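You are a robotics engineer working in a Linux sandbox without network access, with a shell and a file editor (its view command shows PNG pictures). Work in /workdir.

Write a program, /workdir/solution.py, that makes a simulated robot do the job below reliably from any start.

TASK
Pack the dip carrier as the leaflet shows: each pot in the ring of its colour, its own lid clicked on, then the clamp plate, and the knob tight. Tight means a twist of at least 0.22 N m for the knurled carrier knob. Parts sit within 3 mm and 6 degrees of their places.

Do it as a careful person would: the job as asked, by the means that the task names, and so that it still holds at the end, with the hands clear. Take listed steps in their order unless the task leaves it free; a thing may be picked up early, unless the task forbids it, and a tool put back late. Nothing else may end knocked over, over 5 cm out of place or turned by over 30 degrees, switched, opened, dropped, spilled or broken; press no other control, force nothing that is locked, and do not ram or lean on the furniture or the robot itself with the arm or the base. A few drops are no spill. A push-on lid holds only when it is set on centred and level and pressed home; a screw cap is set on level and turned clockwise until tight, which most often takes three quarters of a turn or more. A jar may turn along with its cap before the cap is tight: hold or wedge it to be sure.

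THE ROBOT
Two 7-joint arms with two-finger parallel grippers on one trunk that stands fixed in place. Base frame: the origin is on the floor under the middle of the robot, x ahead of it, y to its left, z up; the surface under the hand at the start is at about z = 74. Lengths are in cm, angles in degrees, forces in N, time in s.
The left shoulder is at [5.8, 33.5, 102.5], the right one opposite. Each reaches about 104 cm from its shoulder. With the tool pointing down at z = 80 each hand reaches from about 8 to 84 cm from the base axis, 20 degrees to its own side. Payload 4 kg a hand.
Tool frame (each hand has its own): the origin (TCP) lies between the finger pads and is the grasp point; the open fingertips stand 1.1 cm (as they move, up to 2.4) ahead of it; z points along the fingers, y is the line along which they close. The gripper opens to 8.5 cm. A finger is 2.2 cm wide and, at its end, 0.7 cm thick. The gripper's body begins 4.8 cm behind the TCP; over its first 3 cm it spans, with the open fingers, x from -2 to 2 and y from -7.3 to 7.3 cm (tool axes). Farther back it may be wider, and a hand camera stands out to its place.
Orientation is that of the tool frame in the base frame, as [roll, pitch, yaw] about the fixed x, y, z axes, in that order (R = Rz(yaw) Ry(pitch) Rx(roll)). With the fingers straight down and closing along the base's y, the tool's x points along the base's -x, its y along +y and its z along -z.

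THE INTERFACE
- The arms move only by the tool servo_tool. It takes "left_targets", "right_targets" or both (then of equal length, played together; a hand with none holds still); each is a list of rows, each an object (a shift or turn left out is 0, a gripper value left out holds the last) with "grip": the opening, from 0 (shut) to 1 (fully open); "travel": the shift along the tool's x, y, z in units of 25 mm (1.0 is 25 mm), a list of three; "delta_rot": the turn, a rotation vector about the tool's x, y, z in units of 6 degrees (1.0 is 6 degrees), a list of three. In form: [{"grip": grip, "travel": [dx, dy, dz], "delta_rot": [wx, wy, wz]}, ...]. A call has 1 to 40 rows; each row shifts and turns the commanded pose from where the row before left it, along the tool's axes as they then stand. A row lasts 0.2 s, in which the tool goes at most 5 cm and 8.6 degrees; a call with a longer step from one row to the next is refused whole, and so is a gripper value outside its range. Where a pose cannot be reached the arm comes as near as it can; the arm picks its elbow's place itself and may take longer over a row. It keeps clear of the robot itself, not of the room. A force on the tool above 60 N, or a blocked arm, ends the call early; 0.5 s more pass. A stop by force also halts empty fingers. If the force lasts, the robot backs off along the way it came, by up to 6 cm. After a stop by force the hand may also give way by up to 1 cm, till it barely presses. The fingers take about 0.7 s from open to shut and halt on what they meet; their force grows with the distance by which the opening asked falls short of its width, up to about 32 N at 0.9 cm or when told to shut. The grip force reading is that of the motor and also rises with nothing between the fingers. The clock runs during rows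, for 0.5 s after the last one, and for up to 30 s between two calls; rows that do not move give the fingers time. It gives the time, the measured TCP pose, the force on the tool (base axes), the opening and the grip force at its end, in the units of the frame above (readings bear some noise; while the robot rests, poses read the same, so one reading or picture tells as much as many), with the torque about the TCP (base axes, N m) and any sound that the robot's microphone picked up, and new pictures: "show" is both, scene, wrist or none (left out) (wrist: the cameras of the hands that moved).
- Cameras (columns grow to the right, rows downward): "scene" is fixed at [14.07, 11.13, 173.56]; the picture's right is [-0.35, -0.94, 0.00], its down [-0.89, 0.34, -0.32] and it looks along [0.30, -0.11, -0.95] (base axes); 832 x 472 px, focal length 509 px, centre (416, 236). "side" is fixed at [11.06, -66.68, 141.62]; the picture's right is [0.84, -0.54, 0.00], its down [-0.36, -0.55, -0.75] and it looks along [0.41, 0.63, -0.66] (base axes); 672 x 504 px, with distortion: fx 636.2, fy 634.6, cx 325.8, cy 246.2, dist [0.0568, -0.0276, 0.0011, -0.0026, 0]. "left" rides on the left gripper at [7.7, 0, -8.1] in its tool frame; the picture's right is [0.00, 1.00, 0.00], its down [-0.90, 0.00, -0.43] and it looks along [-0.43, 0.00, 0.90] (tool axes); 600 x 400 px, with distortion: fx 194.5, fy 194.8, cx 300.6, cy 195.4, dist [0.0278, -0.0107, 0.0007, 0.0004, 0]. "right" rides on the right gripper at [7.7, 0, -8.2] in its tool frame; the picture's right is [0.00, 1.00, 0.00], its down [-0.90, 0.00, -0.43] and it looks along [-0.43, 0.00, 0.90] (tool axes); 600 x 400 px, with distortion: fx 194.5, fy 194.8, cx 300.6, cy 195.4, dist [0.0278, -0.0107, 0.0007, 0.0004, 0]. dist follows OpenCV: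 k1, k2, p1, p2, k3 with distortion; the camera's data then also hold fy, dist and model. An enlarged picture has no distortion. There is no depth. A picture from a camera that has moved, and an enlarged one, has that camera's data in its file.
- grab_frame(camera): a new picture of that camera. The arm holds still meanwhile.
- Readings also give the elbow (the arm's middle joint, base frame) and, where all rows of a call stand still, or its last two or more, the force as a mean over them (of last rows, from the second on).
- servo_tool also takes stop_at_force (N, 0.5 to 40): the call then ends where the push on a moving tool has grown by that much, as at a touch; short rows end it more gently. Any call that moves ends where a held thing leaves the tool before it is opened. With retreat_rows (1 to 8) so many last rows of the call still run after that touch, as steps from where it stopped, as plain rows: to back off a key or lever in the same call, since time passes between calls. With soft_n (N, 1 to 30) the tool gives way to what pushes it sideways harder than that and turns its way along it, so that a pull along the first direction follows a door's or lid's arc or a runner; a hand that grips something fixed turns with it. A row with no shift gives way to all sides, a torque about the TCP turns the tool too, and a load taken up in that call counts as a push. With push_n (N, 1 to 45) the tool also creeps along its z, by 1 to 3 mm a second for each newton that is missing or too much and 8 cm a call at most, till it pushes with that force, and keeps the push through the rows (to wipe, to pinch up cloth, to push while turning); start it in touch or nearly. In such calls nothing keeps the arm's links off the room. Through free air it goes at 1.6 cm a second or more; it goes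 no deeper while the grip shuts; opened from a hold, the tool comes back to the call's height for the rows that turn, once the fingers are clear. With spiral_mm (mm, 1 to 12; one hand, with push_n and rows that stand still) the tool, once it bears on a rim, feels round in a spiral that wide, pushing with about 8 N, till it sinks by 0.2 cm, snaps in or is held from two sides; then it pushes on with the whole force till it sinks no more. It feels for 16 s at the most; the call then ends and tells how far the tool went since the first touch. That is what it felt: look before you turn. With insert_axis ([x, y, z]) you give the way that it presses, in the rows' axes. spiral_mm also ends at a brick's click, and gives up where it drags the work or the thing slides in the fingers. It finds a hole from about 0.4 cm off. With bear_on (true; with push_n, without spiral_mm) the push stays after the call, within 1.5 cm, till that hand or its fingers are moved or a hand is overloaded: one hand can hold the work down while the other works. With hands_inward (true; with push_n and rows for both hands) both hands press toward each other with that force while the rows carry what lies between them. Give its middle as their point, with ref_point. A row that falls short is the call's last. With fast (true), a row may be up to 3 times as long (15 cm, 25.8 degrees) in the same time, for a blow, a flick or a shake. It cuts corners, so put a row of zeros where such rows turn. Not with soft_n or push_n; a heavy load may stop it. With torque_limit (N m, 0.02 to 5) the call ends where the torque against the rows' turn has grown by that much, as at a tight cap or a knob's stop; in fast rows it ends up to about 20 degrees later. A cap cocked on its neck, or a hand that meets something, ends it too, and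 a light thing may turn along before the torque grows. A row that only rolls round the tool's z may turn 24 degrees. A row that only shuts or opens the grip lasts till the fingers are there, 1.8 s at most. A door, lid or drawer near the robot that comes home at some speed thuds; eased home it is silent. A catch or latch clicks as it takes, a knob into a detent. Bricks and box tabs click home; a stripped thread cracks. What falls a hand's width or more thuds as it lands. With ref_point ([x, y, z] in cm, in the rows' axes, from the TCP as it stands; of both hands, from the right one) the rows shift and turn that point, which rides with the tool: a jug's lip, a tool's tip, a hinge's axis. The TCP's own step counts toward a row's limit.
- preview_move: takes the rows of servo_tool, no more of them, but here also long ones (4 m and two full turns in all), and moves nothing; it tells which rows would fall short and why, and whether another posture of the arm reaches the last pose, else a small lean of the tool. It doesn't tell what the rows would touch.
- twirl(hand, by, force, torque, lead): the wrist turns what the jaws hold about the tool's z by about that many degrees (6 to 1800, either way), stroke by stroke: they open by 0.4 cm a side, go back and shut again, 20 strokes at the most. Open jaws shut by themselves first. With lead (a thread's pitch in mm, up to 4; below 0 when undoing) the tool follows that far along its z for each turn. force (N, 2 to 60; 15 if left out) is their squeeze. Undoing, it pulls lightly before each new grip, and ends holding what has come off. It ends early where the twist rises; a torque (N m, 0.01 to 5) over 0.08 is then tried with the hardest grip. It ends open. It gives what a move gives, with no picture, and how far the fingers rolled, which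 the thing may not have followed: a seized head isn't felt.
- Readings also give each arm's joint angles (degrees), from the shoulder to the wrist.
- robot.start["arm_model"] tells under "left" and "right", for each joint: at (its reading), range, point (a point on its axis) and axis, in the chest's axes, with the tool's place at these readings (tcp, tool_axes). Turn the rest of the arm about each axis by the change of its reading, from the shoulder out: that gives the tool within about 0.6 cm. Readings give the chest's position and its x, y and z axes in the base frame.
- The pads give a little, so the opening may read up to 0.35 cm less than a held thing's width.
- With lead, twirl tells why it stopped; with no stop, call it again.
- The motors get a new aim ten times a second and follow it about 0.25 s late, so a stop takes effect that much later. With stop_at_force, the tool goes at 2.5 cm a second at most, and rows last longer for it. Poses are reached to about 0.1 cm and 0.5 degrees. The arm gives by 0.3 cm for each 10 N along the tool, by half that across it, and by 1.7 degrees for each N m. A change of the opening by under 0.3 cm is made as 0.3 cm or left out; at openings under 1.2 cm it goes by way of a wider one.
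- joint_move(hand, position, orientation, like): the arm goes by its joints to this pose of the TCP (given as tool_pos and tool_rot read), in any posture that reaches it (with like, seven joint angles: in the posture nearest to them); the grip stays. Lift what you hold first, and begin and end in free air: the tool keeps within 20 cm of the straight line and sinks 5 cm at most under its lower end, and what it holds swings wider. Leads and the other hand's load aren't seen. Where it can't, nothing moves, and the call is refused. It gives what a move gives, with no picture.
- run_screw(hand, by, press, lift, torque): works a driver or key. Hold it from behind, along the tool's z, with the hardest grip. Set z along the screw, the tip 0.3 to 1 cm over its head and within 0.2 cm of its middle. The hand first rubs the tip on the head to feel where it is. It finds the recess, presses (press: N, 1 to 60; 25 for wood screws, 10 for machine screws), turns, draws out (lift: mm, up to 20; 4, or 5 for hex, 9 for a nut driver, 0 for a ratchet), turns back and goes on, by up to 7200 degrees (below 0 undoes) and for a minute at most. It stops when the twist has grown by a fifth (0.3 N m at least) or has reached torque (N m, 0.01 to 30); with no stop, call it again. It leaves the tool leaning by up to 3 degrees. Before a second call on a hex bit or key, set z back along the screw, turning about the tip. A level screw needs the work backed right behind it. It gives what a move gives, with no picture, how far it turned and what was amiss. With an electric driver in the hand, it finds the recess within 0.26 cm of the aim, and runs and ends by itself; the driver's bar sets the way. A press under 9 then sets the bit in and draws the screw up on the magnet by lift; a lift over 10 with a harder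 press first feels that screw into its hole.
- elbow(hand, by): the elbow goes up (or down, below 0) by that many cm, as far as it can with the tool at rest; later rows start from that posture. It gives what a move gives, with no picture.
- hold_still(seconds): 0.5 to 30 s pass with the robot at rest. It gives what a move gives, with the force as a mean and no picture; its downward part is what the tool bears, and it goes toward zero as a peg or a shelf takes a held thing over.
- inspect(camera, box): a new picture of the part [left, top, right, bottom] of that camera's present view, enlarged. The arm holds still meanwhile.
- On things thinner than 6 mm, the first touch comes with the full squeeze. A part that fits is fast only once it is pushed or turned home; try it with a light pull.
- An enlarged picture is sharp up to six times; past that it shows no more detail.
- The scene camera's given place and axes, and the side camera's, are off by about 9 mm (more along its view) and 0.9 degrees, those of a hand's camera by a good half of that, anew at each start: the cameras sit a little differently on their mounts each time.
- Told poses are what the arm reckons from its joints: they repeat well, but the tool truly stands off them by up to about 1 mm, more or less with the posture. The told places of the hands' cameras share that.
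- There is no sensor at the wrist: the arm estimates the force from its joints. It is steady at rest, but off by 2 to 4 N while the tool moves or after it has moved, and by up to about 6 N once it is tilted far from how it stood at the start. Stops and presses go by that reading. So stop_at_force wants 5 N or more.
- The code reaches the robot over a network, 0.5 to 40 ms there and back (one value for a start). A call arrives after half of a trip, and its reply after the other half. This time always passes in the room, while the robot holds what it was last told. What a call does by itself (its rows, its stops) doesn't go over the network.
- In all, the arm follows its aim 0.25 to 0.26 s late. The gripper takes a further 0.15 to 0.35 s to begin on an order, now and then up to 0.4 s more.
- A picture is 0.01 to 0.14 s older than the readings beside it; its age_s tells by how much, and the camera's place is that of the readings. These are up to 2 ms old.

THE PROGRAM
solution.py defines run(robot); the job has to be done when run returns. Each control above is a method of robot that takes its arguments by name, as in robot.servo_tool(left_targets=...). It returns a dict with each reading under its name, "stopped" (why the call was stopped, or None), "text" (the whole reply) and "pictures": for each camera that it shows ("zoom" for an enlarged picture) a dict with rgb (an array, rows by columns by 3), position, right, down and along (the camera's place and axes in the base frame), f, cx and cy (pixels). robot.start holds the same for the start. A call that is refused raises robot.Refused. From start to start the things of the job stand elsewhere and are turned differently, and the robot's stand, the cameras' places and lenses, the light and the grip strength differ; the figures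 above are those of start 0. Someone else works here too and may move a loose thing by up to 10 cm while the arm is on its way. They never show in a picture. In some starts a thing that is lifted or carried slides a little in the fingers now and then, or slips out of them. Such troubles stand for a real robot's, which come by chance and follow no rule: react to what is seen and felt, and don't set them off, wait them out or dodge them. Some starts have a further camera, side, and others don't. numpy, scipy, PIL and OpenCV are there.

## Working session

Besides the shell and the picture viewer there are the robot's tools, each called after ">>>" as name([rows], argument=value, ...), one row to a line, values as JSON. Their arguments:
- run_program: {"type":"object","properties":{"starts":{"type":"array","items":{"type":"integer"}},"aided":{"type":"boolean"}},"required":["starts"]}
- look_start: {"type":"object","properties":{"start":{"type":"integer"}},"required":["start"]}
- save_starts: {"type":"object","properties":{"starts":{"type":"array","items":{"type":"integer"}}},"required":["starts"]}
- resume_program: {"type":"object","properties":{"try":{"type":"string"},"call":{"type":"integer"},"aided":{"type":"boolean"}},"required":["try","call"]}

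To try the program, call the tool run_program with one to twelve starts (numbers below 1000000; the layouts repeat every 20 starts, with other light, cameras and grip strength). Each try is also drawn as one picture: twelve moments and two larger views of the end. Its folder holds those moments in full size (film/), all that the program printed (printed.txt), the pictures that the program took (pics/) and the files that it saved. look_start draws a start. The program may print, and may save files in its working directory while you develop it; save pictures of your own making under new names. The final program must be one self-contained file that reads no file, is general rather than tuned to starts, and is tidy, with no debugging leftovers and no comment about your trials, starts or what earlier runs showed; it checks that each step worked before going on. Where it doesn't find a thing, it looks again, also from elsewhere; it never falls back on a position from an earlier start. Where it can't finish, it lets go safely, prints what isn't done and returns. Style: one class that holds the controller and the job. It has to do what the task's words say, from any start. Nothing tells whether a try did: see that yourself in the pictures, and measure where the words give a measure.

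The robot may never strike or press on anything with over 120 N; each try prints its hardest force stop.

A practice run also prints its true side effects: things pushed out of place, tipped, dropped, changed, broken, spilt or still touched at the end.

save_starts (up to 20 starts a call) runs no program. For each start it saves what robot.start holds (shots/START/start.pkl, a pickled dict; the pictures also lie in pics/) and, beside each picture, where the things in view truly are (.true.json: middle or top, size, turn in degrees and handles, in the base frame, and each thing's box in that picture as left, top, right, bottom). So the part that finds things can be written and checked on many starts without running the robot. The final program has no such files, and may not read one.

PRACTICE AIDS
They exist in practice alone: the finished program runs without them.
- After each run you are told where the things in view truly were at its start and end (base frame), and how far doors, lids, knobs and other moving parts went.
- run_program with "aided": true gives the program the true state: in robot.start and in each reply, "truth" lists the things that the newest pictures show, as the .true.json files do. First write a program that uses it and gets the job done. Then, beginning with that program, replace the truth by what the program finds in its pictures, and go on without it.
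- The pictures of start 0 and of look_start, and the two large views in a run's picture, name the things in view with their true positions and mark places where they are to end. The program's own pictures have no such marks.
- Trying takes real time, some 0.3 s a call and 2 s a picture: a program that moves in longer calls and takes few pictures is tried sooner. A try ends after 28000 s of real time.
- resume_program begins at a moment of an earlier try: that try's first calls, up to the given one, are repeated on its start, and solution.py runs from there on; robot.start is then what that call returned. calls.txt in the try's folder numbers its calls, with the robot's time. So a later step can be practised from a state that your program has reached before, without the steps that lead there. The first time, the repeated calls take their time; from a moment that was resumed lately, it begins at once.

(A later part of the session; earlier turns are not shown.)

View /workdir/runs/067_start640010/film.png

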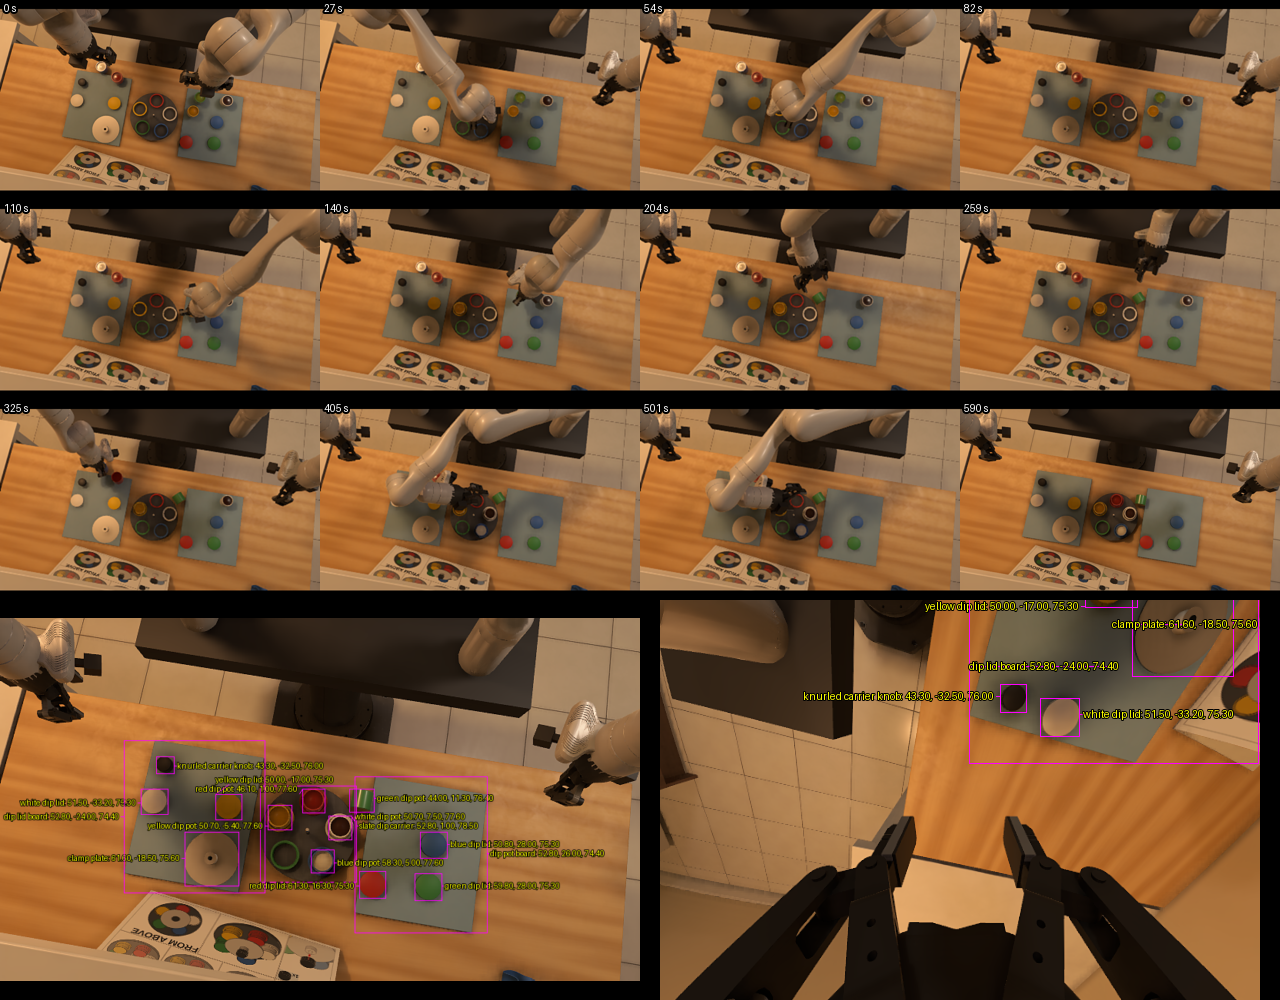

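```bash
cd /workdir; cat ctl.py
```

```text
# ---------------------------------------------------------------- arms and grippers

SIDES = {"right": -1, "left": 1}
SHOULDER, WRIST = np.array([5.8, 33.5, 102.5]), 31.0
ELBOW_UP = [-15, 10, 0, 105, 0, 65, 118]
FULL_OPENING, SPARE, FINGER = 8.53, 1.2, 2.2
CAMERA = np.array([7.7, 0, -8.15])
CAMERA_AXES = np.array([[0, 1, 0], [-0.9, 0, -0.43], [-0.43, 0, 0.9]]).T
STILL = {"travel": [0, 0, 0]}
# For each kind: its width in the jaws, and how far under its top the fingertips take it.
GRIPS = {"pot": (4.7, 2.3), "lid": (5.5, 0.9), "plate": (2.6, 1.2), "knob": (3.4, 1.7)}
# For each kind: how far over its seat it first meets it, and how far over it it is let go.
ENTRIES = {"pot": (RING_HEIGHT, 0), "lid": (0.8, 0.1), "plate": (3.0, 0), "knob": (1.3, 0.75)}
KNOB_PITCH = 0.125
# A stroke's span and the torque (N m) that ends it; the twist that the tight knob bears at rest.
LONG_STROKE, SHORT_STROKE, TIGHT_TORQUE = (216, 0.32), (42, 0.27), 0.25
# The middles of the parts of the table that are searched, in turn.
AREAS = [(44, -27), (44, 27), (31, -25), (54, -30), (31, 25), (54, 30), (38, -48), (38, 48), (31, 0), (54, 0)]
# A part that leans by more than TOPPLED is first laid down anew, the tool leaning by TURN_LEAN.
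TOPPLED, TURN_LEAN = 65, 62
ATTEMPTS = 8


def attitude(yaw, axis=UP):
    """The tool's axes when it points down along axis; at yaw 0 its camera is toward the robot."""
    return swing(UP, axis) @ turn(UP * yaw) @ np.diag([-1.0, 1.0, -1.0])


def yaw_at(hand, pos, twist):
    """The yaw at a place with the wrist twisted so far; it can twist from 20 to 330 degrees."""
    side = SIDES[hand]
    return np.degrees(np.arctan2(pos[1] - SHOULDER[1] * side, pos[0] - SHOULDER[0])) + side * twist


def yaw_of(hand, pos, rot):
    """A tool pose's yaw, counted within the wrist's range."""
    x = swing(-rot[:, 2], UP) @ rot[:, 0]
    least = yaw_at(hand, pos, 165) - 180
    return least + (np.degrees(np.arctan2(-x[1], -x[0])) - least) % 360


def stretch(hand, pos, rot):
    """The distance from shoulder to wrist; the elbow allows 24.5 to 73 cm."""
    return np.linalg.norm(pos - WRIST * rot[:, 2] - SHOULDER * [1, SIDES[hand], 1])


def planned_hold(kind, lean):
    """A part's place in the tool's frame, its top leaning toward the camera; at 90 it is held from its side."""
    (width, depth), height = GRIPS[kind], height_of(kind)
    rot, tip = turn([0, 180 - lean, 0]), UP * tip_reach(width)
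    if 45 < lean < 135:
        return make_body(kind, tip - UP + rot[:, 2] * height / 2, rot)
    depth -= FINGER / 2 * abs(rot[0, 2])
    return make_body(kind, tip + rot[:, 2] * (depth if lean < 90 else height - depth), rot)


def tool_pose(part, hold, yaw):
    """The tool's pose in which a part held in that way lies where this one does."""
    rot = swing(attitude(yaw) @ hold.rot[:, 2], part.rot[:, 2]) @ attitude(yaw)
    return part.pos - rot @ hold.pos, rot


def clearance(pos, rot, width, bodies):
    """The least gap between the gripper and the bodies."""
    tip = tip_reach(width)
    sections = [(0, tip), (0.7, tip), (1.6, tip - 1), (1.9, tip - 2.5), (3.0, tip - 4.2), (3.3, -4.8), (0, -4.8)]
    points = [[x, side * (width / 2 + out), z] for out, z in sections for side in (-1, 1) for x in (-1.2, 0, 1.2)]
    points += [CAMERA + [x, y, 2.5] for x in (-2.5, 2.5) for y in (-3, 0, 3)]
    points += [[-x, y, -z] for x, z in [(2, 4.8), (4, 8), (4.5, 11), (5, 14)] for y in (-3, 0, 3)]
    return gap(pos + np.array(points) @ rot.T, [body for body in bodies if flat_distance(body.pos, pos) < 20])


def label(name):
    return " ".join(word for word in name[::-1] if word)


class Packer:
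    """Both arms' controller and the job. A step that goes wrong raises RuntimeError."""

    def __init__(self, robot):
        self.robot = robot
        self.state = dict(robot.start)
        self.sounds, self.screwed = "", 0.0
        self.hand = "right"
        self.aims, self.mounts, self.tints = {}, {}, {}
        self.carrier, self.rings = None, None
        self.loose, self.packed, self.clicked = {}, [], []
        self.held, self.taken_at = None, []
        self.shunned, self.blocked = [], []
        self.setbacks = dict.fromkeys(STEPS, 0)

    # ------------------------------------------------------------ moving

    def call(self, control, **arguments):
        reply = getattr(self.robot, control)(**arguments)
        self.state.update(reply)
        self.sounds += str(reply.get("heard") or "")
        if reply.get("stopped") or control == "joint_move" or "push_n" in arguments:
            self.aims.pop(self.hand, None)
        return reply

    def reading(self, name):
        return self.state[f"{self.hand}_{name}"]

    def width(self):
        return self.reading("gripper_width")

    def pose(self):
        rot = Rotation.from_euler("xyz", self.reading("tool_rot"), degrees=True).as_matrix()
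        return np.array(self.reading("tool_pos"), float), rot

    def aim(self):
        """The pose that the arm was last sent to if it got there, else the pose it has."""
        pos, rot = self.pose()
        aim = self.aims.get(self.hand)
        return aim if aim and np.linalg.norm(aim[0] - pos) < 0.2 and np.abs(aim[1] - rot).max() < 0.015 else (pos, rot)

    def upright(self, pos, twist):
        return attitude(yaw_at(self.hand, pos, twist))

    def table(self):
        return self.carrier.pos[2] - BASE_HEIGHT if self.carrier else TABLE_Z

    def play(self, rows, **options):
        """Run the rows; gives why they were stopped, if they were."""
        for first in range(0, len(rows), 40):
            targets = {self.hand + "_targets": rows[first:first + 40]}
            stopped = self.call("servo_tool", **targets, **options).get("stopped")
            if stopped and self.held and "left the tool" in stopped:
                raise RuntimeError("it slipped out of the fingers")
            if stopped:
                return stopped
        return None

    def rows_to(self, places, end=None, pace=4.0):
        """Rows that lead through the places, while the tool turns evenly to the axes end."""
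        pos, rot = self.aim()
        end = rot if end is None else end
        yaws = (yaw_of(self.hand, pos, rot), yaw_of(self.hand, places[-1], end))
        axes = (-rot[:, 2], -end[:, 2])
        places = np.vstack([pos, places])
        way = np.cumsum(np.r_[0, np.linalg.norm(np.diff(places, axis=0), axis=1) + 1e-6])
        count = int(max(way[-1] / pace, (abs(yaws[1] - yaws[0]) + 1.5 * angle(*axes)) / 7.5)) + 1
        rows = []
        for s in np.arange(1, count + 1) / count:
            to_pos = np.array([np.interp(s * way[-1], way, column) for column in places.T])
            to_rot = attitude((1 - s) * yaws[0] + s * yaws[1], unit((1 - s) * axes[0] + s * axes[1]))
            rows.append({"travel": (rot.T @ (to_pos - pos) / 2.5).tolist(),
                         "delta_rot": (Rotation.from_matrix(rot.T @ to_rot).as_rotvec(degrees=True) / 6).tolist()})
            pos, rot = to_pos, to_rot
        self.aims[self.hand] = (pos, rot)
        return rows

    def move(self, pos, rot=None, via=(), pace=4.0, within=0.6):
        """Go to a pose through free air, correcting until the tool is within that distance."""
        rot = self.aim()[1] if rot is None else rot
        for places in ([*via, pos], [pos], [pos], [pos]):
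            stopped = self.play(self.rows_to(places, rot, pace) + [STILL] * 2)
            if stopped:
                raise RuntimeError(stopped)
            reached, axes = self.pose()
            miss = np.linalg.norm(reached - pos) + 3 * Rotation.from_matrix(axes.T @ rot).magnitude()
            if miss < within:
                return
            self.aims.pop(self.hand)
        if miss > 0.8:
            raise RuntimeError("the arm can't reach its place")

    def feel(self, pos, force=8, pace=0.3):
        """Go to a place until something is touched; gives the way that is left."""
        way = unit(pos - self.pose()[0])
        self.play(self.rows_to([pos], pace=pace) + [STILL], stop_at_force=force)
        return float((pos - self.pose()[0]) @ way)

    def push(self, force, seconds=1.0, **options):
        self.play([STILL] * int(seconds * 5), push_n=force, **options)

    def grip(self, width):
        self.play([{"grip": float(np.clip(width / FULL_OPENING, 0, 1))}])

    def rise(self, z):
        """Draw the tool back along itself, then up to that height."""
        pos, rot = self.pose()
        if pos[2] < z - 0.6:
            clear = pos - rot[:, 2] * min((z - pos[2]) / -rot[2, 2], 5)
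            self.move(np.r_[clear[:2], z], via=[clear], pace=2.0, within=2)

    def travel(self, pos, rot, within=0.6):
        """Take the empty hand to a pose, over all that stands on the table."""
        cruise = self.table() + 14
        self.rise(cruise)
        if pos[2] < cruise - 1:
            self.move(np.r_[pos[:2], cruise], rot, within=2)
        self.move(pos, rot, within=within)

    def park(self):
        """Take the hand out to its side, and its elbow up if the arm is wound round."""
        place = np.array([38, 42 * SIDES[self.hand], self.table() + 26])
        rot = self.upright(place, 60)
        if np.linalg.norm(self.pose()[0] - place) > 2:
            self.travel(place, rot, within=8)
        if np.abs(np.subtract(self.reading("joint angles"), ELBOW_UP)).max() > 100:
            self.call("joint_move", hand=self.hand, position=place.tolist(), like=ELBOW_UP,
                      orientation=Rotation.from_matrix(rot).as_euler("xyz", degrees=True).tolist())

    def use(self, hand):
        """Make this the working hand, with the other out of its way."""
        self.hand = "left" if hand == "right" else "right"
        self.park()
        self.hand = hand

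    # ------------------------------------------------------------ looking

    def look(self, target, radius):
        """An enlarged picture of a ball about the target."""
        pos, rot = self.pose()
        local = (target - pos - rot @ CAMERA) @ rot @ CAMERA_AXES
        middle = np.array([300, 195]) + 194.5 * local[:2] / local[2]
        half = min(194.5 * radius * np.linalg.norm(local) / local[2] ** 2, 199) * np.array([1.5, 1])
        corner = np.clip(middle - half, 0, [600, 400] - 2 * half)
        reply = self.call("inspect", camera=self.hand, box=[int(v) for v in np.r_[corner, corner + 2 * half]])
        return make_view(reply["pictures"]["zoom"], self.mounts.get(self.hand, np.zeros(6)), (pos, rot), self.width())

    def look_down(self, target, height, radius, twist=40, back=2.5):
        """Look at the target from that height, the tool drawn back from over it."""
        rot = self.upright(target, twist)
        self.travel(target + UP * height - rot[:, 0] * back, rot, within=8)
        return self.look(target, radius)

    def find_carrier(self):
        """Find the carrier and its rings' colours anew; what lies on it has gone along with it."""
        z = self.table() + BASE_HEIGHT
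        riders = [part for part in self.loose.values() if flat_distance(part.pos, self.carrier.pos) < BASE_RADIUS]
        kinds = sorted({name[0] for name in self.packed} | {part.kind for part in riders})
        self.rise(z + 12)
        self.grip(FULL_OPENING)
        for x, y, twist in [(47, 0, 40), (42, 8, 80), (52, -8, 120), (54, 10, 40), (38, -10, 80)]:
            seen = spot_carrier(self.look_down(np.array([x, y, z]), 24, 24, twist), z, kinds)
            if seen.score < 0.35:
                continue
            seen = make_body("carrier", np.r_[seen.pos[:2], z], swing(seen.rot[:, 2], UP) @ seen.rot)
            views = [self.look_down(seen.pos, height, 11.5, twist, back)
                     for twist, height, back in [(25, 13, 1.5), (70, 20, -3), (115, 13.5, 2), (190, 13, 1.5)]]
            if self.hand not in self.mounts:
                result = calibrate(seen, views)
                result = result and calibrate(self.touch_post(result[1]), views)
                if not result:
                    continue
                self.mounts[self.hand], seen = result
                views = [remount(view, result[0]) for view in views]
            seen = fit(seen, views, (1, 1, 0, 0, 0, 3), 0.5, load_of(seen, kinds))
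            if seen.score > 0.4:
                for part in riders:
                    part.pos = part.pos + seen.pos - self.carrier.pos
                self.carrier = seen
                self.rings, tints = ring_tints(seen, views)
                self.tints.setdefault(self.hand, tints)
                return
        raise RuntimeError("the carrier wasn't found")

    def touch_post(self, carrier):
        """The carrier at its true height, felt with the fingertips on the top of its post."""
        offset = UP * (POST_HEIGHT + tip_reach(0))
        self.grip(0)
        self.move(carrier.pos + offset + UP * 2, self.upright(carrier.pos, 115), within=0.2)
        if self.feel(carrier.pos + offset - UP * 1.5, force=6, pace=0.2) < 0.2:
            raise RuntimeError("the carrier's post wasn't felt")
        self.push(6)
        z = (self.pose()[0] - offset)[2]
        self.rise(z + 13)
        self.grip(FULL_OPENING)
        return moved(carrier, np.r_[carrier.pos[:2], z])

    def fixed(self):
        return [self.carrier] + [self.seat(name) for name in self.packed]

    def around(self, name):
        """All that stands on the table, but for that part."""
        return self.fixed() + [body for other, body in self.loose.items() if other != name]

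    def survey(self, centre, wanted):
        """Look over the table round the centre and note its parts; after a setback the wanted one may lie anyhow."""
        self.use("left" if centre[1] > 0 else "right")
        self.rise(self.table() + 14)
        self.grip(FULL_OPENING)
        spots = [[np.clip(centre[0] + x, 24, 56), centre[1] + y * SIDES[self.hand], self.table() + 2]
                 for x, y in [(8, -7), (-8, -7), (-8, 7), (8, 7)]]
        views = [self.look_down(np.array(spot), 21, 21, twist) for spot, twist in zip(spots, (30, 45, 30, 45))]
        kinds = sorted({name[0] for name in STEPS if name not in self.packed})
        self.note(spot_parts(views, centre, self.table(), kinds, self.fixed()), views)
        if self.setbacks[wanted] and not (wanted in self.loose and self.loose[wanted].score > 0.6):
            others = self.around(wanted)
            fallen = (body for body in spot_fallen(views, centre, self.table(), wanted[0], others)
                      if colour_misses(body, views, self.tints[self.hand], others).get(wanted[1], 1) < 0.15)
            if body := next(fallen, None):
                body.colour, body.misses = wanted[1], {wanted[1]: 0.0}
                self.loose[wanted] = body

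    def note(self, bodies, views, weight=2):
        """Add newly seen parts to those known, and share out the names among them by kind and colour."""
        known = [part for part in self.loose.values() if all(flat_distance(part.pos, b.pos) > 2 for b in bodies)]
        parts, names = known + bodies, [name for name in STEPS if name not in self.packed]
< truncated lines 305-403 >
...        if self.feel(pos - rot[:, 2] * (depth + 1.1), force=10, pace=0.5) > 0.8:
                    raise RuntimeError("the fingers didn't get down to it")
                self.play([STILL])
                views.append(self.look(seen.pos - seen.rot[:, 2], 7 if part.kind == "plate" else 4.5))
                seen = self.refit(name, views, 0.4)
                if seen and angle(seen.rot[:, 2], part.rot[:, 2]) < 25:
                    return seen, tool_pose(seen, hold, yaw)
            last = [part.pos]
        raise RuntimeError("it wasn't seen well enough to take it")

    def pick(self, name):
        """Take a part; where a finger lands on something beside it, try again from other sides."""
        for _ in range(4):
            part, (pos, rot) = self.approach(name)
            width, depth = GRIPS[part.kind]
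            self.move(pos - rot[:, 2] * (depth + 0.5), rot, pace=1.0, within=0.2)
            self.shunned.pop()
            free = self.reading("force")[2]
            if self.feel(pos, force=7) < 0.3:
                self.grip(0)
                if abs(self.width() - width) < 0.4 and self.reading("force")[2] - free < 9:
                    self.taken_at.append(self.pose())
                    self.hold(part)
                    return
                self.grip(width + SPARE)
            self.blocked.append((pos, rot[:, 1]))
        raise RuntimeError("the fingers didn't get hold of it")

    def hold(self, part):
        """Note where the part is in the tool's frame."""
        pos, rot = self.pose()
        self.held = moved(part, rot.T @ (part.pos - pos), rot.T @ part.rot)

    def in_hand(self):
        pos, rot = self.pose()
        return moved(self.held, pos + rot @ self.held.pos, rot @ self.held.rot)

    def let_go(self):
        part = self.in_hand()
        self.loose[part.kind, part.colour] = part
        self.held = None
        self.grip(GRIPS[part.kind][0] + SPARE)

    # ------------------------------------------------------------ setting down

    def seat(self, name):
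        """A part as it is to sit on the carrier."""
        kind, colour = name
        ring = RINGS[self.rings[COLOURS.index(colour)]] if colour else np.zeros(3)
        return make_body(kind, self.carrier.pos + self.carrier.rot @ ring + UP * SEATS[kind], colour=colour)

    def carry(self, goal, end):
        """Lift the held part and carry it till the TCP is over the goal: above the pots, round the post."""
        (pos, rot), centre = self.pose(), self.carrier.pos
        a, b = (complex(*(p - centre)[:2]) for p in (pos, goal))
        s = np.linspace(0, 1, 25)
        way = a + s * (b - a)
        inner, outer = np.minimum([abs(b), abs(a)], BASE_RADIUS)
        round_post = self.held.colour and min(inner, outer) > RING_CIRCLE - 2
        if round_post and np.abs(way).min() < min(inner, outer) - 0.3:
            way = np.r_[a, (outer + s * (inner - outer)) * np.exp(1j * (np.angle(a) + s * np.angle(b / a))), b]
        hang = min(z_range(moved(self.held, r @ self.held.pos, r @ self.held.rot))[0] for r in (rot, end))
        height = (SEATS["lid"] if round_post else POST_HEIGHT) + 1.4 - hang
        way = centre + np.column_stack(np.broadcast_arrays(way.real, way.imag, height))
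        self.move(np.r_[pos[:2], max(way[0, 2], pos[2])], pace=1.0)
        self.move(way[-1], end, via=way[1:-1], pace=2.0)

    def sight(self):
        """Measure the held part and the carrier in one picture."""
        part = self.in_hand()
        view = self.look((part.pos + self.carrier.pos + UP * 2) / 2, 11)
        seen = fit(part, [view], (0.4, 0.06, 0.5, 1.5, 8, 0), 0.8, frame=self.pose()[1])
        if seen.score < 0.45:
            raise RuntimeError("it wasn't seen in the fingers")
        rot = self.pose()[1]
        self.hold(moved(seen, rot=swing(seen.rot[:, 2], -rot[:, 2]) @ seen.rot)
                  if angle(seen.rot[:, 2], -rot[:, 2]) < 1.5 else seen)
        mark, *cover = self.fixed()[-1:] if part.kind == "knob" else self.fixed()
        found = fit(mark, [view], (0.5, 0.5, 0, 0, 0, 2 if mark is self.carrier else 0), 0.5, [seen] + cover)
        if found.score < 0.45:
            raise RuntimeError("the carrier isn't where it was")
        self.carrier = moved(self.carrier, self.carrier.pos + found.pos - mark.pos,
                             found.rot @ mark.rot.T @ self.carrier.rot)

    def set_on(self, name):
        """Carry the held part to its seat, lower it into place and let go; if it sticks, measure it anew."""
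        kind = name[0]
        entry, rest = ENTRIES[kind]
        yaw = self.best_yaw(self.hand, self.seat(name), self.held)[1]
        pos, rot = tool_pose(self.seat(name), self.held, yaw)
        self.shunned.append((self.hand, pos, rot))
        for tries in (4, 16):
            self.carry(pos - attitude(yaw)[:, 0] * (6.0 if kind == "plate" else 0), rot)
            self.sight()
            pos, rot = tool_pose(self.seat(name), self.held, yaw)
            self.move(pos + UP * (entry + 0.5), rot, via=[np.r_[pos[:2], self.pose()[0][2]]], pace=1.0, within=0.12)
            self.sounds, self.screwed = "", 0.0
            if self.lower(pos + UP * rest, rot, -0.12 if kind == "lid" else 0.25, tries):
                self.let_go()
                return
        raise RuntimeError("it didn't go into its place")

    def lower(self, pos, rot, past, tries):
        """Feel down to a place, aiming that far past it; where the part stands on an edge, try a little beside."""
        place = pos
        for count in range(tries):
            if self.feel(place - UP * past, force=7, pace=0.15) - past < 0.3:
                return True
            place = pos + turn(UP * 137.5 * count) @ [0.055 * np.sqrt(count), 0, 0]
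            self.move(np.r_[place[:2], self.pose()[0][2] + 0.4], rot, within=0.07)
        return False

    def turn_over(self, name):
        """Lay a part down with the tool leaning: from its side it comes upright, from its top on its side."""
        pos, rot = self.best_turn(self.hand, name, self.held)[1:]
        self.shunned.append((self.hand, pos, rot))
        self.lay_down(pos, rot)

    def lay_down(self, pos, rot):
        self.carry(pos, rot)
        self.move(pos + UP * 1.2, pace=1.0)
        self.feel(pos - UP, force=6, pace=0.2)
        self.let_go()

    def put_back(self):
        """Set what the fingers still hold down where it was taken, and let go."""
        if self.held and abs(self.width() - GRIPS[self.held.kind][0]) < 0.5:
            self.lay_down(*self.taken_at[-1])
        elif self.held:
            self.let_go()

    def on_seat(self, name, play):
        """Look whether a part lies level on its seat, and at most that much too high."""
        seat = self.seat(name)
        if name not in self.loose or flat_distance(self.loose[name].pos, seat.pos) > 1:
            return False
        radius = 7 if seat.kind == "plate" else 5.5
        cover = [body for body in self.around(name) if body.pos[2] > seat.pos[2] - 0.2]
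        self.rise(seat.pos[2] + 8)
        for twist in (None, 60, 150, 240):
            if twist is None and np.linalg.norm(self.pose()[0] - seat.pos) > 10:
                continue
            view = self.look_down(seat.pos - UP, 10, radius, twist, 0) if twist else self.look(seat.pos - UP, radius)
            seen = fit(moved(seat, seat.pos + UP * (play - 0.3)), [view], (0.5, 0.5, 0.5, 5, 5, 0), 0.6, cover)
            if seen.score > 0.45:
                self.loose[name] = seen
                centred = flat_distance(seen.pos, seat.pos) < (0.9 if seat.kind == "knob" else 0.3)
                if centred and -0.4 < seen.pos[2] - seat.pos[2] < play and tilt_of(seen) < 4:
                    return True
        return False

    # ------------------------------------------------------------ fastening

    def press(self, top, force):
        """Press on a spot with the shut fingertips; gives how much higher it was than thought.

        The push begins just over the spot and doesn't let up, so that a lid goes right home as it snaps.
        """
        pos = top + UP * tip_reach(0)
        if stretch(self.hand, pos, attitude(0)) > 70:
            self.use("left" if self.hand == "right" else "right")
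        if flat_distance(self.pose()[0], pos) > 3:
            self.travel(pos + UP * 6, self.upright(pos, 90))
        here, rot = self.aim()
        self.move(pos + UP * 1.5, swing(-rot[:, 2], UP) @ rot, via=[np.r_[here[:2], pos[2] + 1.5]], pace=1.5)
        self.grip(0)
        self.feel(pos + UP * 0.4, force=6)
        self.push(force, 2.4)
        high = self.pose()[0][2] - pos[2]
        self.rise(pos[2] + 4)
        self.grip(FULL_OPENING)
        return high

    def click(self, name):
        """Press a lid home, until it is heard to snap."""
        for force in (30, 42):
            high = self.press(self.seat(name).pos, force)
            if "snap" in self.sounds and high < 0.35:
                self.clicked.append(name)
                return
        raise RuntimeError("it didn't click on")

    def stroke(self, span, torque):
        """Turn the knob clockwise and let go; gives whether the torque stopped it, and the twist it then bore.

        The torque reading shifts as the arm moves, so the twist is its drop as the jaws open.
        """
        width = GRIPS["knob"][0]
        pos = self.seat(("knob", None)).pos + UP * (tip_reach(width) - GRIPS["knob"][1])
        middle = yaw_at(self.hand, pos, 175)
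        self.move(pos + UP * KNOB_PITCH * span / 360, attitude(middle + span / 2), pace=1.0, within=0.25)
        self.grip(0)
        if abs(self.width() - width) > 0.4:
            raise RuntimeError("the fingers didn't get hold of it")
        stopped = self.play(self.rows_to([pos], attitude(middle - span / 2 + 12)), torque_limit=torque)
        self.play(self.rows_to([pos], turn(UP * -12) @ self.aim()[1]) + [STILL] * 2)
        self.screwed += KNOB_PITCH * (middle + span / 2 - yaw_of(self.hand, *self.pose())) / 360
        held = self.reading("moment")[2]
        self.grip(width + SPARE)
        return bool(stopped), held - self.reading("moment")[2]

    def tighten(self):
        """Run the knob down its whole thread in long strokes; then short ones have to find it firm again and again.

        A lid that pops under the plate may slacken it, so more strokes follow then.
        """
        top = self.seat(("knob", None)).pos
        if np.linalg.norm(self.pose()[0] - top) > 4:
            self.travel(top + UP * 5, self.upright(top, 175))
            self.grip(GRIPS["knob"][0] + SPARE)
        twists, free, quiet = [], 0, 0
        for _ in range(60):
            pops = self.sounds.count("pop")
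            stopped, twist = self.stroke(*(SHORT_STROKE if twists else LONG_STROKE))
            quiet = quiet + 1 if self.sounds.count("pop") == pops else 0
            firm = self.screwed > ENTRIES["knob"][1] and (stopped or twist > TIGHT_TORQUE)
            free = 0 if firm else free + 1
            if free > 1:
                twists = []
            elif not free:
                twists.append(twist)
                if len(twists) >= (5 if quiet >= 3 else 9) and max(twists[1:]) > TIGHT_TORQUE:
                    return
        raise RuntimeError("it didn't get tight")

    def snaps_missing(self):
        """A lid may pop under the plate and snap shut again; gives by how many the pops heard are ahead."""
        return self.sounds.count("pop") - self.sounds.count("snap")

    def clamp(self):
        """Tighten the knob. Where a snap is missing, press all lids; if one was loose, tighten the knob anew."""
        for _ in range(3):
            self.tighten()
            missing = self.snaps_missing()
            if missing <= 0:
                return
            for colour in COLOURS:
                top = self.seat(("lid", colour)).pos
                self.press(top + 0.6 * unit((top - self.carrier.pos) * [1, 1, 0]), 30)
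            if self.snaps_missing() == missing:
                return
        raise RuntimeError("a lid keeps coming loose under the plate")

    # ------------------------------------------------------------ the job

    def get_ready(self):
        """Measure each hand's camera on the carrier, and look for all parts."""
        for self.hand in SIDES:
            self.park()
        for hand in SIDES:
            if hand not in self.tints:
                self.use(hand)
                self.find_carrier()
        self.search(STEPS)

    def next_part(self):
        """The nearest part of the leaflet's present step; one that keeps failing waits till there is more room."""
        def burden(name):
            distance = flat_distance(self.loose[name].pos, self.carrier.pos) if name in self.loose else 100
            return distance + 15 * max(self.setbacks[name] - 1, 0) * (distance > BASE_RADIUS)

        left = [name for name in STEPS if name not in self.packed]
        return min((name for name in left if name[0] == left[0][0] and self.setbacks[name] < ATTEMPTS),
                   key=burden, default=None)

    def pack(self, name):
        """One attempt at a step; a part that an earlier one left on its seat isn't taken up again."""
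        kind = name[0]
        if (kind == "lid" and name not in self.clicked) or not self.on_seat(name, ENTRIES[kind][1] + 0.3):
            self.pick(name)
            if angle(self.held.rot[:, 2], -UP) > 45:
                self.turn_over(name)
                raise RuntimeError("it had toppled and was turned")
            self.set_on(name)
            if kind == "lid":
                self.click(name)
        if kind == "knob":
            self.clamp()
        if not self.on_seat(name, 0.3):
            raise RuntimeError("it doesn't sit in its place")
        self.packed.append(name)
        del self.loose[name]
        self.shunned, self.blocked = [], []

    def attempt(self, what, *actions):
        """Do the actions in turn; gives whether all of them worked."""
        try:
            for action in actions:
                action()
        except (RuntimeError, ValueError, self.robot.Refused) as trouble:
            print(f"{what}: {trouble}")
            self.aims.clear()
            return False
        return True

    def run(self):
        ready = worked = any(self.attempt("looking", self.get_ready) for _ in range(ATTEMPTS))
        while ready and (name := self.next_part()):
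            recovery = [] if worked else [self.put_back, self.find_carrier]
            worked = self.attempt(label(name), *recovery, lambda: self.pack(name))
            self.setbacks[name] += not worked
        self.attempt("letting go", self.put_back)
        for self.hand in (self.hand, *SIDES):
            self.attempt("parking", self.park)
        left = [label(name) for name in STEPS if name not in self.packed]
        print("not done: " + ", ".join(left) if left else "the carrier is packed")


def run(robot):
    Packer(robot).run()
```

```bash
cd /workdir; sed -n 300,410p ctl.py
```

```text
    def note(self, bodies, views, weight=2):
        """Add newly seen parts to those known, and share out the names among them by kind and colour."""
        known = [part for part in self.loose.values() if all(flat_distance(part.pos, b.pos) > 2 for b in bodies)]
        parts, names = known + bodies, [name for name in STEPS if name not in self.packed]
        for body in bodies:
            misses = colour_misses(body, views, self.tints[self.hand], [part for part in parts if part is not body])
            body.misses = {colour: weight * miss for colour, miss in misses.items()}
        trusts = [np.clip(part.score, 0.3, 0.55) for part in known] + [body.score for body in bodies]
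        gains = np.array([[max(trust - part.misses.get(colour, 1), 0) * (part.kind == kind)
                           for part, trust in zip(parts, trusts)] for kind, colour in names])
        self.loose = {names[i]: parts[j] for i, j in zip(*linear_sum_assignment(-gains)) if gains[i, j] > 0}
        for name, part in self.loose.items():
            part.colour = name[1]

    def search(self, names, first=()):
        """Survey more and more of the table, until these parts are known."""
        for centre in [*first, *AREAS]:
            missing = [name for name in names if name not in self.loose]
            if missing:
                self.survey(centre, missing[0])

    def refit(self, name, views, reach):
        """A loose part as these views show it; None if the last of them doesn't, or shows another."""
        part, others = self.loose.pop(name), self.around(name)
        seen = fit(part, views, (1, 1, 0.4, 5, 5, 0), reach, others, np.eye(3) if tilt_of(part) < 45 else part.rot)
        if self.setbacks[name]:
            seen = either_way_up(seen, views, others)
        if support(seen, views[-1:], others) < 0.43:
            return None
        if tilt_of(seen) < 3.5:
            seen = fit(moved(seen, rot=np.eye(3)), views, (1, 1, 0.4, 0, 0, 0), 0.15, others)
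        self.note([seen], views, weight=6)
        return seen if self.loose.get(name) is seen else None

    # ------------------------------------------------------------ picking up

    def cost(self, hand, name, pos, rot):
        """How ill a tool pose suits: by the arm's reach, the room about it, and what was tried there in vain."""
        camera, wrist, reach = pos + rot @ CAMERA, pos - WRIST * rot[:, 2], stretch(hand, pos, rot)
        twist = SIDES[hand] * (yaw_of(hand, pos, rot) - yaw_at(hand, pos, 0))
        return (8 * max(1.3 - clearance(pos, rot, GRIPS[name[0]][0] + SPARE, self.around(name)), 0)
                + abs(twist - 80) / 100 + 0.5 * max(30 - twist, twist - 300, 0)
                + 8 * abs(rot[2, 1]) + 0.5 * max(pos[2] + 6 - camera[2], 0)
                + sum(0.5 * max(20 - x, x - self.carrier.pos[0] - 17, 0) for x in (camera[0], wrist[0]))
                + 0.5 * max(28 - reach, reach - 68, 0) + 8 * max(26 - reach, reach - 70.5, 0)
                + sum(4 for h, p, r in self.shunned
                      if h == hand and flat_distance(p, pos) < 2 and np.abs(r - rot).max() < 0.35)
                + sum(5 * (line @ rot[:, 1]) ** 4 for p, line in self.blocked if flat_distance(p, pos) < 2))

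    def best_yaw(self, hand, part, hold):
        """The cost and yaw of the best tool pose at a part."""
        yaws = [yaw_at(hand, part.pos, twist) for twist in range(30, 301, 6)]
        return min((self.cost(hand, (part.kind, part.colour), *tool_pose(part, hold, yaw)), yaw) for yaw in yaws)

    def best_turn(self, hand, name, hold):
        """The cost and tool pose for laying a toppled part down anew, where some part was taken away."""
        options = []
        for spot, _ in self.taken_at or [(self.loose[name].pos, None)]:
            room = min(flat_distance(spot, body.pos) - footprint(body) for body in self.around(name))
            for twist in range(75, 286, 15):
                rot = attitude(yaw_at(hand, spot, twist)) @ turn([0, TURN_LEAN, 0])
                pos = resting(name[0], spot, rot @ hold.rot, self.table() + BOARD).pos - rot @ hold.pos
                options.append((self.cost(hand, name, pos, rot) + 4 * max(4.5 - room, 0), pos, rot))
        return min(options, key=lambda option: option[0])

    def plan(self, name):
        """The hand, hold and yaw that suit both where the part lies and where it goes next."""
        part, best = self.loose[name], (np.inf,)
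        tilt = tilt_of(part)
        leans = range(-28, 29, 4) if tilt < TOPPLED else range(62, 91, 7) if tilt < 125 else [90 + TURN_LEAN]
        options = [(bool(lean) + abs(lean) / (4 * GRIPS[part.kind][1]) + 0.3 * max(-SIDES[hand] * part.pos[1], 0),
                    hand, lean) for hand in SIDES for lean in leans]
        for extra, hand, lean in sorted(options):
            if extra < best[0]:
                hold = planned_hold(part.kind, lean)
                cost, yaw = self.best_yaw(hand, part, hold)
                if extra + cost < best[0]:
                    then = (self.best_yaw(hand, self.seat(name), hold) if tilt < TOPPLED
                            else self.best_turn(hand, name, hold))
                    best = min(best, (extra + cost + then[0], hand, hold, yaw), key=lambda option: option[0])
        return best[1:]

    def approach(self, name):
        """Bring the open fingers just over a part; gives it as seen from there, and the pose to take it in."""
        last = []
        for _ in range(4):
            self.search([name], last)
            if name not in self.loose:
                raise RuntimeError("it wasn't found")
            part = self.loose[name]
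            width, depth = GRIPS[part.kind]
            hand, hold, yaw = self.plan(name)
            self.use(hand)
            pos, rot = tool_pose(part, hold, yaw)
            self.shunned.append((hand, pos, rot))
            self.travel(pos - rot[:, 2] * 11 - rot[:, 0], rot, within=2)
            self.grip(width + SPARE)
            views = [self.look(part.pos, 10)]
            seen = self.refit(name, views, 0.9)
            if seen and angle(seen.rot[:, 2], part.rot[:, 2]) < 20:
                pos, rot = tool_pose(seen, hold, yaw)
                self.move(pos - rot[:, 2] * 6.5, rot)
                if self.feel(pos - rot[:, 2] * (depth + 1.1), force=10, pace=0.5) > 0.8:
                    raise RuntimeError("the fingers didn't get down to it")
                self.play([STILL])
                views.append(self.look(seen.pos - seen.rot[:, 2], 7 if part.kind == "plate" else 4.5))
                seen = self.refit(name, views, 0.4)
                if seen and angle(seen.rot[:, 2], part.rot[:, 2]) < 25:
                    return seen, tool_pose(seen, hold, yaw)
            last = [part.pos]
```

```bash
cd /workdir; cut -c1-150 runs/067_start640010/calls.txt | sed -n 75,370p | awk '{printf "%s\n",$0}' | head -300; cat dbg.py; cat mk.sh
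```

```text
75 124.7 s inspect
76 127.1 s servo_tool
77 127.8 s servo_tool
78 127.8 s inspect
79 129.1 s servo_tool
80 131.2 s servo_tool
81 131.9 s servo_tool
82 131.9 s inspect
83 133.1 s servo_tool
84 135.8 s servo_tool
85 137.6 s servo_tool
86 140.0 s servo_tool
87 141.4 s servo_tool
88 142.9 s servo_tool
89 144.2 s servo_tool
90 145.5 s servo_tool
91 147.8 s servo_tool
92 147.8 s inspect
93 149.7 s servo_tool
94 149.7 s inspect
95 151.8 s servo_tool
96 151.8 s inspect
97 154.2 s servo_tool
98 154.2 s inspect
99 157.3 s servo_tool
100 157.3 s inspect
101 161.4 s servo_tool
102 162.5 s servo_tool
103 162.5 s inspect
104 163.7 s servo_tool
105 166.0 s servo_tool
106 166.0 s inspect
107 167.9 s servo_tool
108 167.9 s inspect
109 169.6 s servo_tool
110 169.6 s inspect
111 171.3 s servo_tool
112 171.3 s inspect
113 203.8 s servo_tool
114 205.2 s servo_tool
115 205.2 s inspect
116 206.5 s servo_tool
117 208.6 s servo_tool
118 209.3 s servo_tool
119 209.3 s inspect
120 210.6 s servo_tool
121 213.3 s servo_tool
122 215.6 s servo_tool
123 216.7 s servo_tool
124 217.4 s servo_tool
125 217.4 s inspect
126 218.8 s servo_tool
127 220.9 s servo_tool
128 221.6 s servo_tool
129 221.6 s inspect
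130 222.8 s servo_tool
131 225.6 s servo_tool
132 227.9 s servo_tool
133 231.4 s servo_tool
134 232.1 s servo_tool
135 232.8 s servo_tool
136 233.6 s servo_tool
137 234.3 s servo_tool
138 235.2 s servo_tool
139 236.6 s servo_tool
140 237.3 s servo_tool
141 241.0 s servo_tool
142 241.0 s inspect
143 242.9 s servo_tool
144 242.9 s inspect
145 245.2 s servo_tool
146 245.2 s inspect
147 247.5 s servo_tool
148 247.5 s inspect
149 250.7 s servo_tool
150 250.7 s inspect
151 259.1 s servo_tool
152 263.0 s servo_tool
153 264.4 s servo_tool
154 264.4 s inspect
155 265.8 s servo_tool
156 267.9 s servo_tool
157 268.6 s servo_tool
158 268.6 s inspect
159 269.8 s servo_tool
160 272.4 s servo_tool
161 274.7 s servo_tool
162 278.2 s servo_tool
163 278.9 s servo_tool
164 278.9 s inspect
165 280.2 s servo_tool
166 282.4 s servo_tool
167 283.1 s servo_tool
168 283.1 s inspect
169 284.3 s servo_tool
170 286.1 s servo_tool
171 288.2 s servo_tool
172 291.6 s servo_tool
173 292.3 s servo_tool
174 293.0 s servo_tool
175 293.7 s servo_tool
176 294.8 s servo_tool
177 298.8 s servo_tool
178 298.8 s inspect
179 300.6 s servo_tool
180 300.6 s inspect
181 303.0 s servo_tool
182 303.0 s inspect
183 305.1 s servo_tool
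184 305.1 s inspect
185 308.2 s servo_tool
186 308.2 s inspect
187 311.5 s servo_tool
188 313.6 s servo_tool
189 314.9 s servo_tool
190 315.0 s inspect
191 316.3 s servo_tool
192 318.4 s servo_tool
193 319.1 s servo_tool
194 319.1 s inspect
195 320.4 s servo_tool
196 323.1 s servo_tool
197 325.1 s servo_tool
198 327.6 s servo_tool
199 333.1 s servo_tool
200 333.1 s inspect
201 335.1 s servo_tool
202 336.2 s servo_tool
203 339.7 s servo_tool
204 340.8 s servo_tool
205 342.7 s servo_tool
206 342.7 s inspect
207 346.5 s servo_tool
208 348.2 s servo_tool
209 349.3 s servo_tool
210 349.3 s inspect
211 350.7 s servo_tool
212 352.8 s servo_tool
213 353.5 s servo_tool
214 353.5 s inspect
215 354.7 s servo_tool
216 357.4 s servo_tool
217 359.0 s servo_tool
218 361.3 s servo_tool
219 364.8 s servo_tool
220 364.8 s inspect
221 366.8 s servo_tool
222 370.3 s servo_tool
223 371.8 s servo_tool
224 373.8 s servo_tool
225 373.8 s inspect
226 377.8 s servo_tool
227 378.5 s servo_tool
228 378.5 s inspect
229 379.9 s servo_tool
230 381.8 s servo_tool
231 382.5 s servo_tool
232 382.5 s inspect
233 383.7 s servo_tool
234 386.6 s servo_tool
235 388.9 s servo_tool
236 390.0 s servo_tool
237 390.7 s servo_tool
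238 390.7 s inspect
239 392.1 s servo_tool
240 394.2 s servo_tool
241 394.9 s servo_tool
242 394.9 s inspect
243 396.1 s servo_tool
244 398.8 s servo_tool
245 401.1 s servo_tool
246 404.6 s servo_tool
247 406.2 s servo_tool
248 406.9 s servo_tool
249 407.6 s servo_tool
250 408.3 s servo_tool
251 409.2 s servo_tool
252 409.9 s servo_tool
253 410.6 s servo_tool
254 411.5 s servo_tool
255 412.6 s servo_tool
256 413.5 s servo_tool
257 417.2 s servo_tool
258 417.2 s inspect
259 419.1 s servo_tool
260 419.1 s inspect
261 421.2 s servo_tool
262 421.2 s inspect
263 423.5 s servo_tool
264 423.5 s inspect
265 426.7 s servo_tool
266 426.7 s inspect
267 435.0 s servo_tool
268 438.5 s servo_tool
269 439.8 s servo_tool
270 439.8 s inspect
271 441.2 s servo_tool
272 443.3 s servo_tool
273 444.0 s servo_tool
274 444.0 s inspect
275 445.3 s servo_tool
276 447.9 s servo_tool
277 450.2 s servo_tool
278 451.8 s servo_tool
279 453.1 s servo_tool
280 454.2 s servo_tool
281 455.5 s servo_tool
282 456.6 s servo_tool
283 461.7 s servo_tool
284 461.7 s inspect
285 463.6 s servo_tool
286 463.6 s inspect
287 466.0 s servo_tool
288 466.0 s inspect
289 468.3 s servo_tool
290 468.3 s inspect
291 471.4 s servo_tool
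292 471.4 s inspect
293 476.1 s servo_tool
294 476.8 s servo_tool
295 477.5 s servo_tool
296 478.3 s servo_tool
297 479.0 s servo_tool
298 484.9 s servo_tool
299 484.9 s inspect
300 486.8 s servo_tool
301 486.8 s inspect
302 489.1 s servo_tool
303 489.2 s inspect
304 491.3 s servo_tool
305 491.3 s inspect
306 494.4 s servo_tool
307 494.4 s inspect
308 500.7 s servo_tool
309 501.4 s servo_tool
310 502.1 s servo_tool
311 502.8 s servo_tool
312 503.5 s servo_tool
313 504.2 s servo_tool
314 504.9 s servo_tool
315 505.6 s servo_tool
316 509.6 s servo_tool
317 509.6 s inspect
318 511.5 s servo_tool
319 511.5 s inspect
320 513.8 s servo_tool
321 513.8 s inspect
322 515.9 s servo_tool
323 515.9 s inspect
324 519.1 s servo_tool
325 519.1 s inspect
326 522.4 s servo_tool
327 523.5 s servo_tool
328 526.2 s servo_tool
329 526.2 s inspect
330 528.1 s servo_tool
331 528.1 s inspect
332 529.8 s servo_tool
333 529.8 s inspect
334 531.6 s servo_tool
335 531.6 s inspect
336 540.1 s servo_tool
337 541.4 s servo_tool
338 541.4 s inspect
339 542.8 s servo_tool
340 544.9 s servo_tool
341 545.6 s servo_tool
342 545.6 s inspect
343 546.8 s servo_tool
344 549.5 s servo_tool
345 551.1 s servo_tool
346 553.5 s servo_tool
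347 556.4 s servo_tool
348 556.4 s inspect
349 558.4 s servo_tool
350 561.9 s servo_tool
351 563.4 s servo_tool
352 565.3 s servo_tool
353 565.3 s inspect
354 568.9 s servo_tool
355 571.8 s servo_tool
356 572.9 s servo_tool
357 572.9 s inspect
358 574.3 s servo_tool
359 576.4 s servo_tool
360 577.1 s servo_tool
361 577.1 s inspect
362 578.4 s servo_tool
363 581.1 s servo_tool
364 582.9 s servo_tool
365 584.5 s servo_tool
366 585.8 s servo_tool
367 587.5 s servo_tool
368 590.4 s servo_tool


# ================================================================ practice wrapper
import pickle, time, traceback
np.set_printoptions(precision=2, suppress=True, linewidth=200)
LOG = open('log.txt', 'w', buffering=1)
def log(*a): print(*a, file=LOG)
def show(b): return 'None' if b is None else f'{b.colour or ""} {b.kind} {b.pos} t{tilt_of(b):.1f} s{b.score:.2f}'
DBG = Record(twists=[], n=0, calls=0, depth=0, quiet=0)
_fit = fit
def fit(body, views, *a, **k):
    r = _fit(body, views, *a, **k)
    if not DBG.quiet: log('      fit', show(r), 'd', r.pos - body.pos, 'pics', [v.n for v in views])
    return r
def _quiet(f):
    def g(*a, **k):
        DBG.quiet += 1
        try: r = f(*a, **k)
        finally: DBG.quiet -= 1
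        if f.__name__ in ('spot_parts', 'spot_fallen'):
            for b in r[:12 if f.__name__ == 'spot_parts' else 0] + [b for i, b in enumerate(r) if f.__name__ == 'spot_fallen' and all(np.linalg.norm(middle_of(b) - middle_of(o)) > 1 for o in r[:i])]: log('      ' + f.__name__, show(b))
        if f.__name__ == 'calibrate' and r: log('      cal', r[0], r[1].pos)
        return r
    return g
spot_parts = _quiet(spot_parts); spot_fallen = _quiet(spot_fallen); calibrate = _quiet(calibrate)
class Spy:
    def __init__(s, robot): s.r = robot; s.start = robot.start; s.Refused = robot.Refused; s.p = None
    def __getattr__(s, name):
        def f(**k):
            r = getattr(s.r, name)(**k); DBG.calls += 1
            if name == 'inspect': s.pic = r['pictures']['zoom']; return r
            h = s.p.hand; rows = k.get(h + '_targets', [])
            log(f'    #{DBG.calls} {name[:5]} {h[0]} n{len(rows)}', {a: b for a, b in k.items() if 'targets' not in a and a != 'hand'} or '', 'g%.2f' % rows[0]['grip'] if rows and 'grip' in rows[0] else '',
                't', r.get('time_s'), r.get(h + '_tool_pos'), r.get(h + '_tool_rot'), 'F', r.get(h + '_force'), 'Mz', r.get(h + '_moment', [0] * 3)[2], 'w', r.get(h + '_gripper_width'), 'J', np.round(r.get(h + '_joint angles', [0] * 7)).astype(int).tolist(),
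                ('e', np.array(r[h + '_tool_pos']) - s.p.aims[h][0])[1] if h in s.p.aims else '', (r.get('stopped') or '')[:70], {a: b for a, b in r.items() if not a.startswith(('left', 'right', 'chest', 'stopped')) and a not in ('text', 'pictures', 'time_s', 'stopped', 'truth')} or '')
            return r
        return f
def _trace(name):
    f = getattr(Packer, name)
    def g(self, *a, **k):
        log(f'> {name}', *[x for x in a if isinstance(x, (str, tuple))], f'(after call {DBG.calls})')
        if name == 'pack': pickle.dump({k: v for k, v in self.__dict__.items() if k not in ('robot', 'state', 'plan', 'set_on')}, open(f'state{DBG.calls}.pkl', 'wb'))
        try: return f(self, *a, **k)
        except RuntimeError as e:
            log(f'!! {name}: {e}'); raise
    setattr(Packer, name, g)
for _n in 'find_carrier survey pack carry sight click tighten on_seat put_back turn_over clamp'.split():
    if hasattr(Packer, _n): _trace(_n)
_plan = Packer.plan
def plan(self, name):
    t = time.process_time(); r = _plan(self, name); part = self.loose[name]; pos, rot = tool_pose(part, r[1], r[2])
    log(f'  PLAN {show(part)} {r[0]} lean {np.degrees(np.arctan2(r[1].rot[0, 2], -r[1].rot[2, 2])):.0f} twist {(r[2] - yaw_at(r[0], part.pos, 0)) * SIDES[r[0]]:.0f} d {stretch(r[0], pos, rot):.1f} clear {clearance(pos, rot, GRIPS[part.kind][0] + SPARE, self.around(name)):.1f} cpu {time.process_time() - t:.1f}')
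    return r
Packer.plan = plan
_stroke = Packer.stroke
def stroke(self, span, torque):
    r = _stroke(self, span, torque); log(f'  STROKE {span} {r[1]:.2f} {r[0]} {self.screwed:.3f} {self.sounds}'); DBG.twists.append(('L' if span > 100 else '') + ('S' if r[0] else '') + '%d' % (100 * r[1])); return r
Packer.stroke = stroke
_look = Packer.look
def look(self, target, radius):
    v = _look(self, target, radius); DBG.n += 1; v.n = DBG.n
    p = dict(self.robot.pic); p['rgb'] = cv2.imencode('.png', p['rgb'])[1]
    p.update(tool=self.pose(), hand=self.hand, width=self.width(), mount=self.mounts.get(self.hand, np.zeros(6)))
    pickle.dump(p, open(f'v{DBG.n:03d}.pkl', 'wb')); log(f'    look {DBG.n}', v.rgb.shape, 'grain %.3f' % v.grain)
    return v
Packer.look = look
def run(robot):
    spy = Spy(robot); p = Packer(spy); spy.p = p; t = time.time()
    try: MAIN(p)
    except Exception: traceback.print_exc(file=LOG); print(traceback.format_exc()[-600:])
    print('twists', *DBG.twists[:50], 'pops', p.sounds.count('pop'), p.sounds.count('snap'), 'calls', DBG.calls, 'pics', DBG.n, 'sim', p.state['time_s'], 'real %.0f' % (time.time() - t))
def MAIN(p): p.run()
def resume(p, path):
    p.__dict__.update(pickle.load(open('/workdir/runs/' + path, 'rb'))); p.__dict__.setdefault('aims', {})
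#!/bin/sh
cat vis.py ctl.py > sol.py
if [ "$1" = final ]; then cp sol.py solution.py; else cat sol.py dbg.py $1 > solution.py; fi
python3 -m py_compile solution.py
```

```bash
cd /workdir; cp ctl.py ctl_v7.py; ./mk.sh
```

```text
(no output)
```

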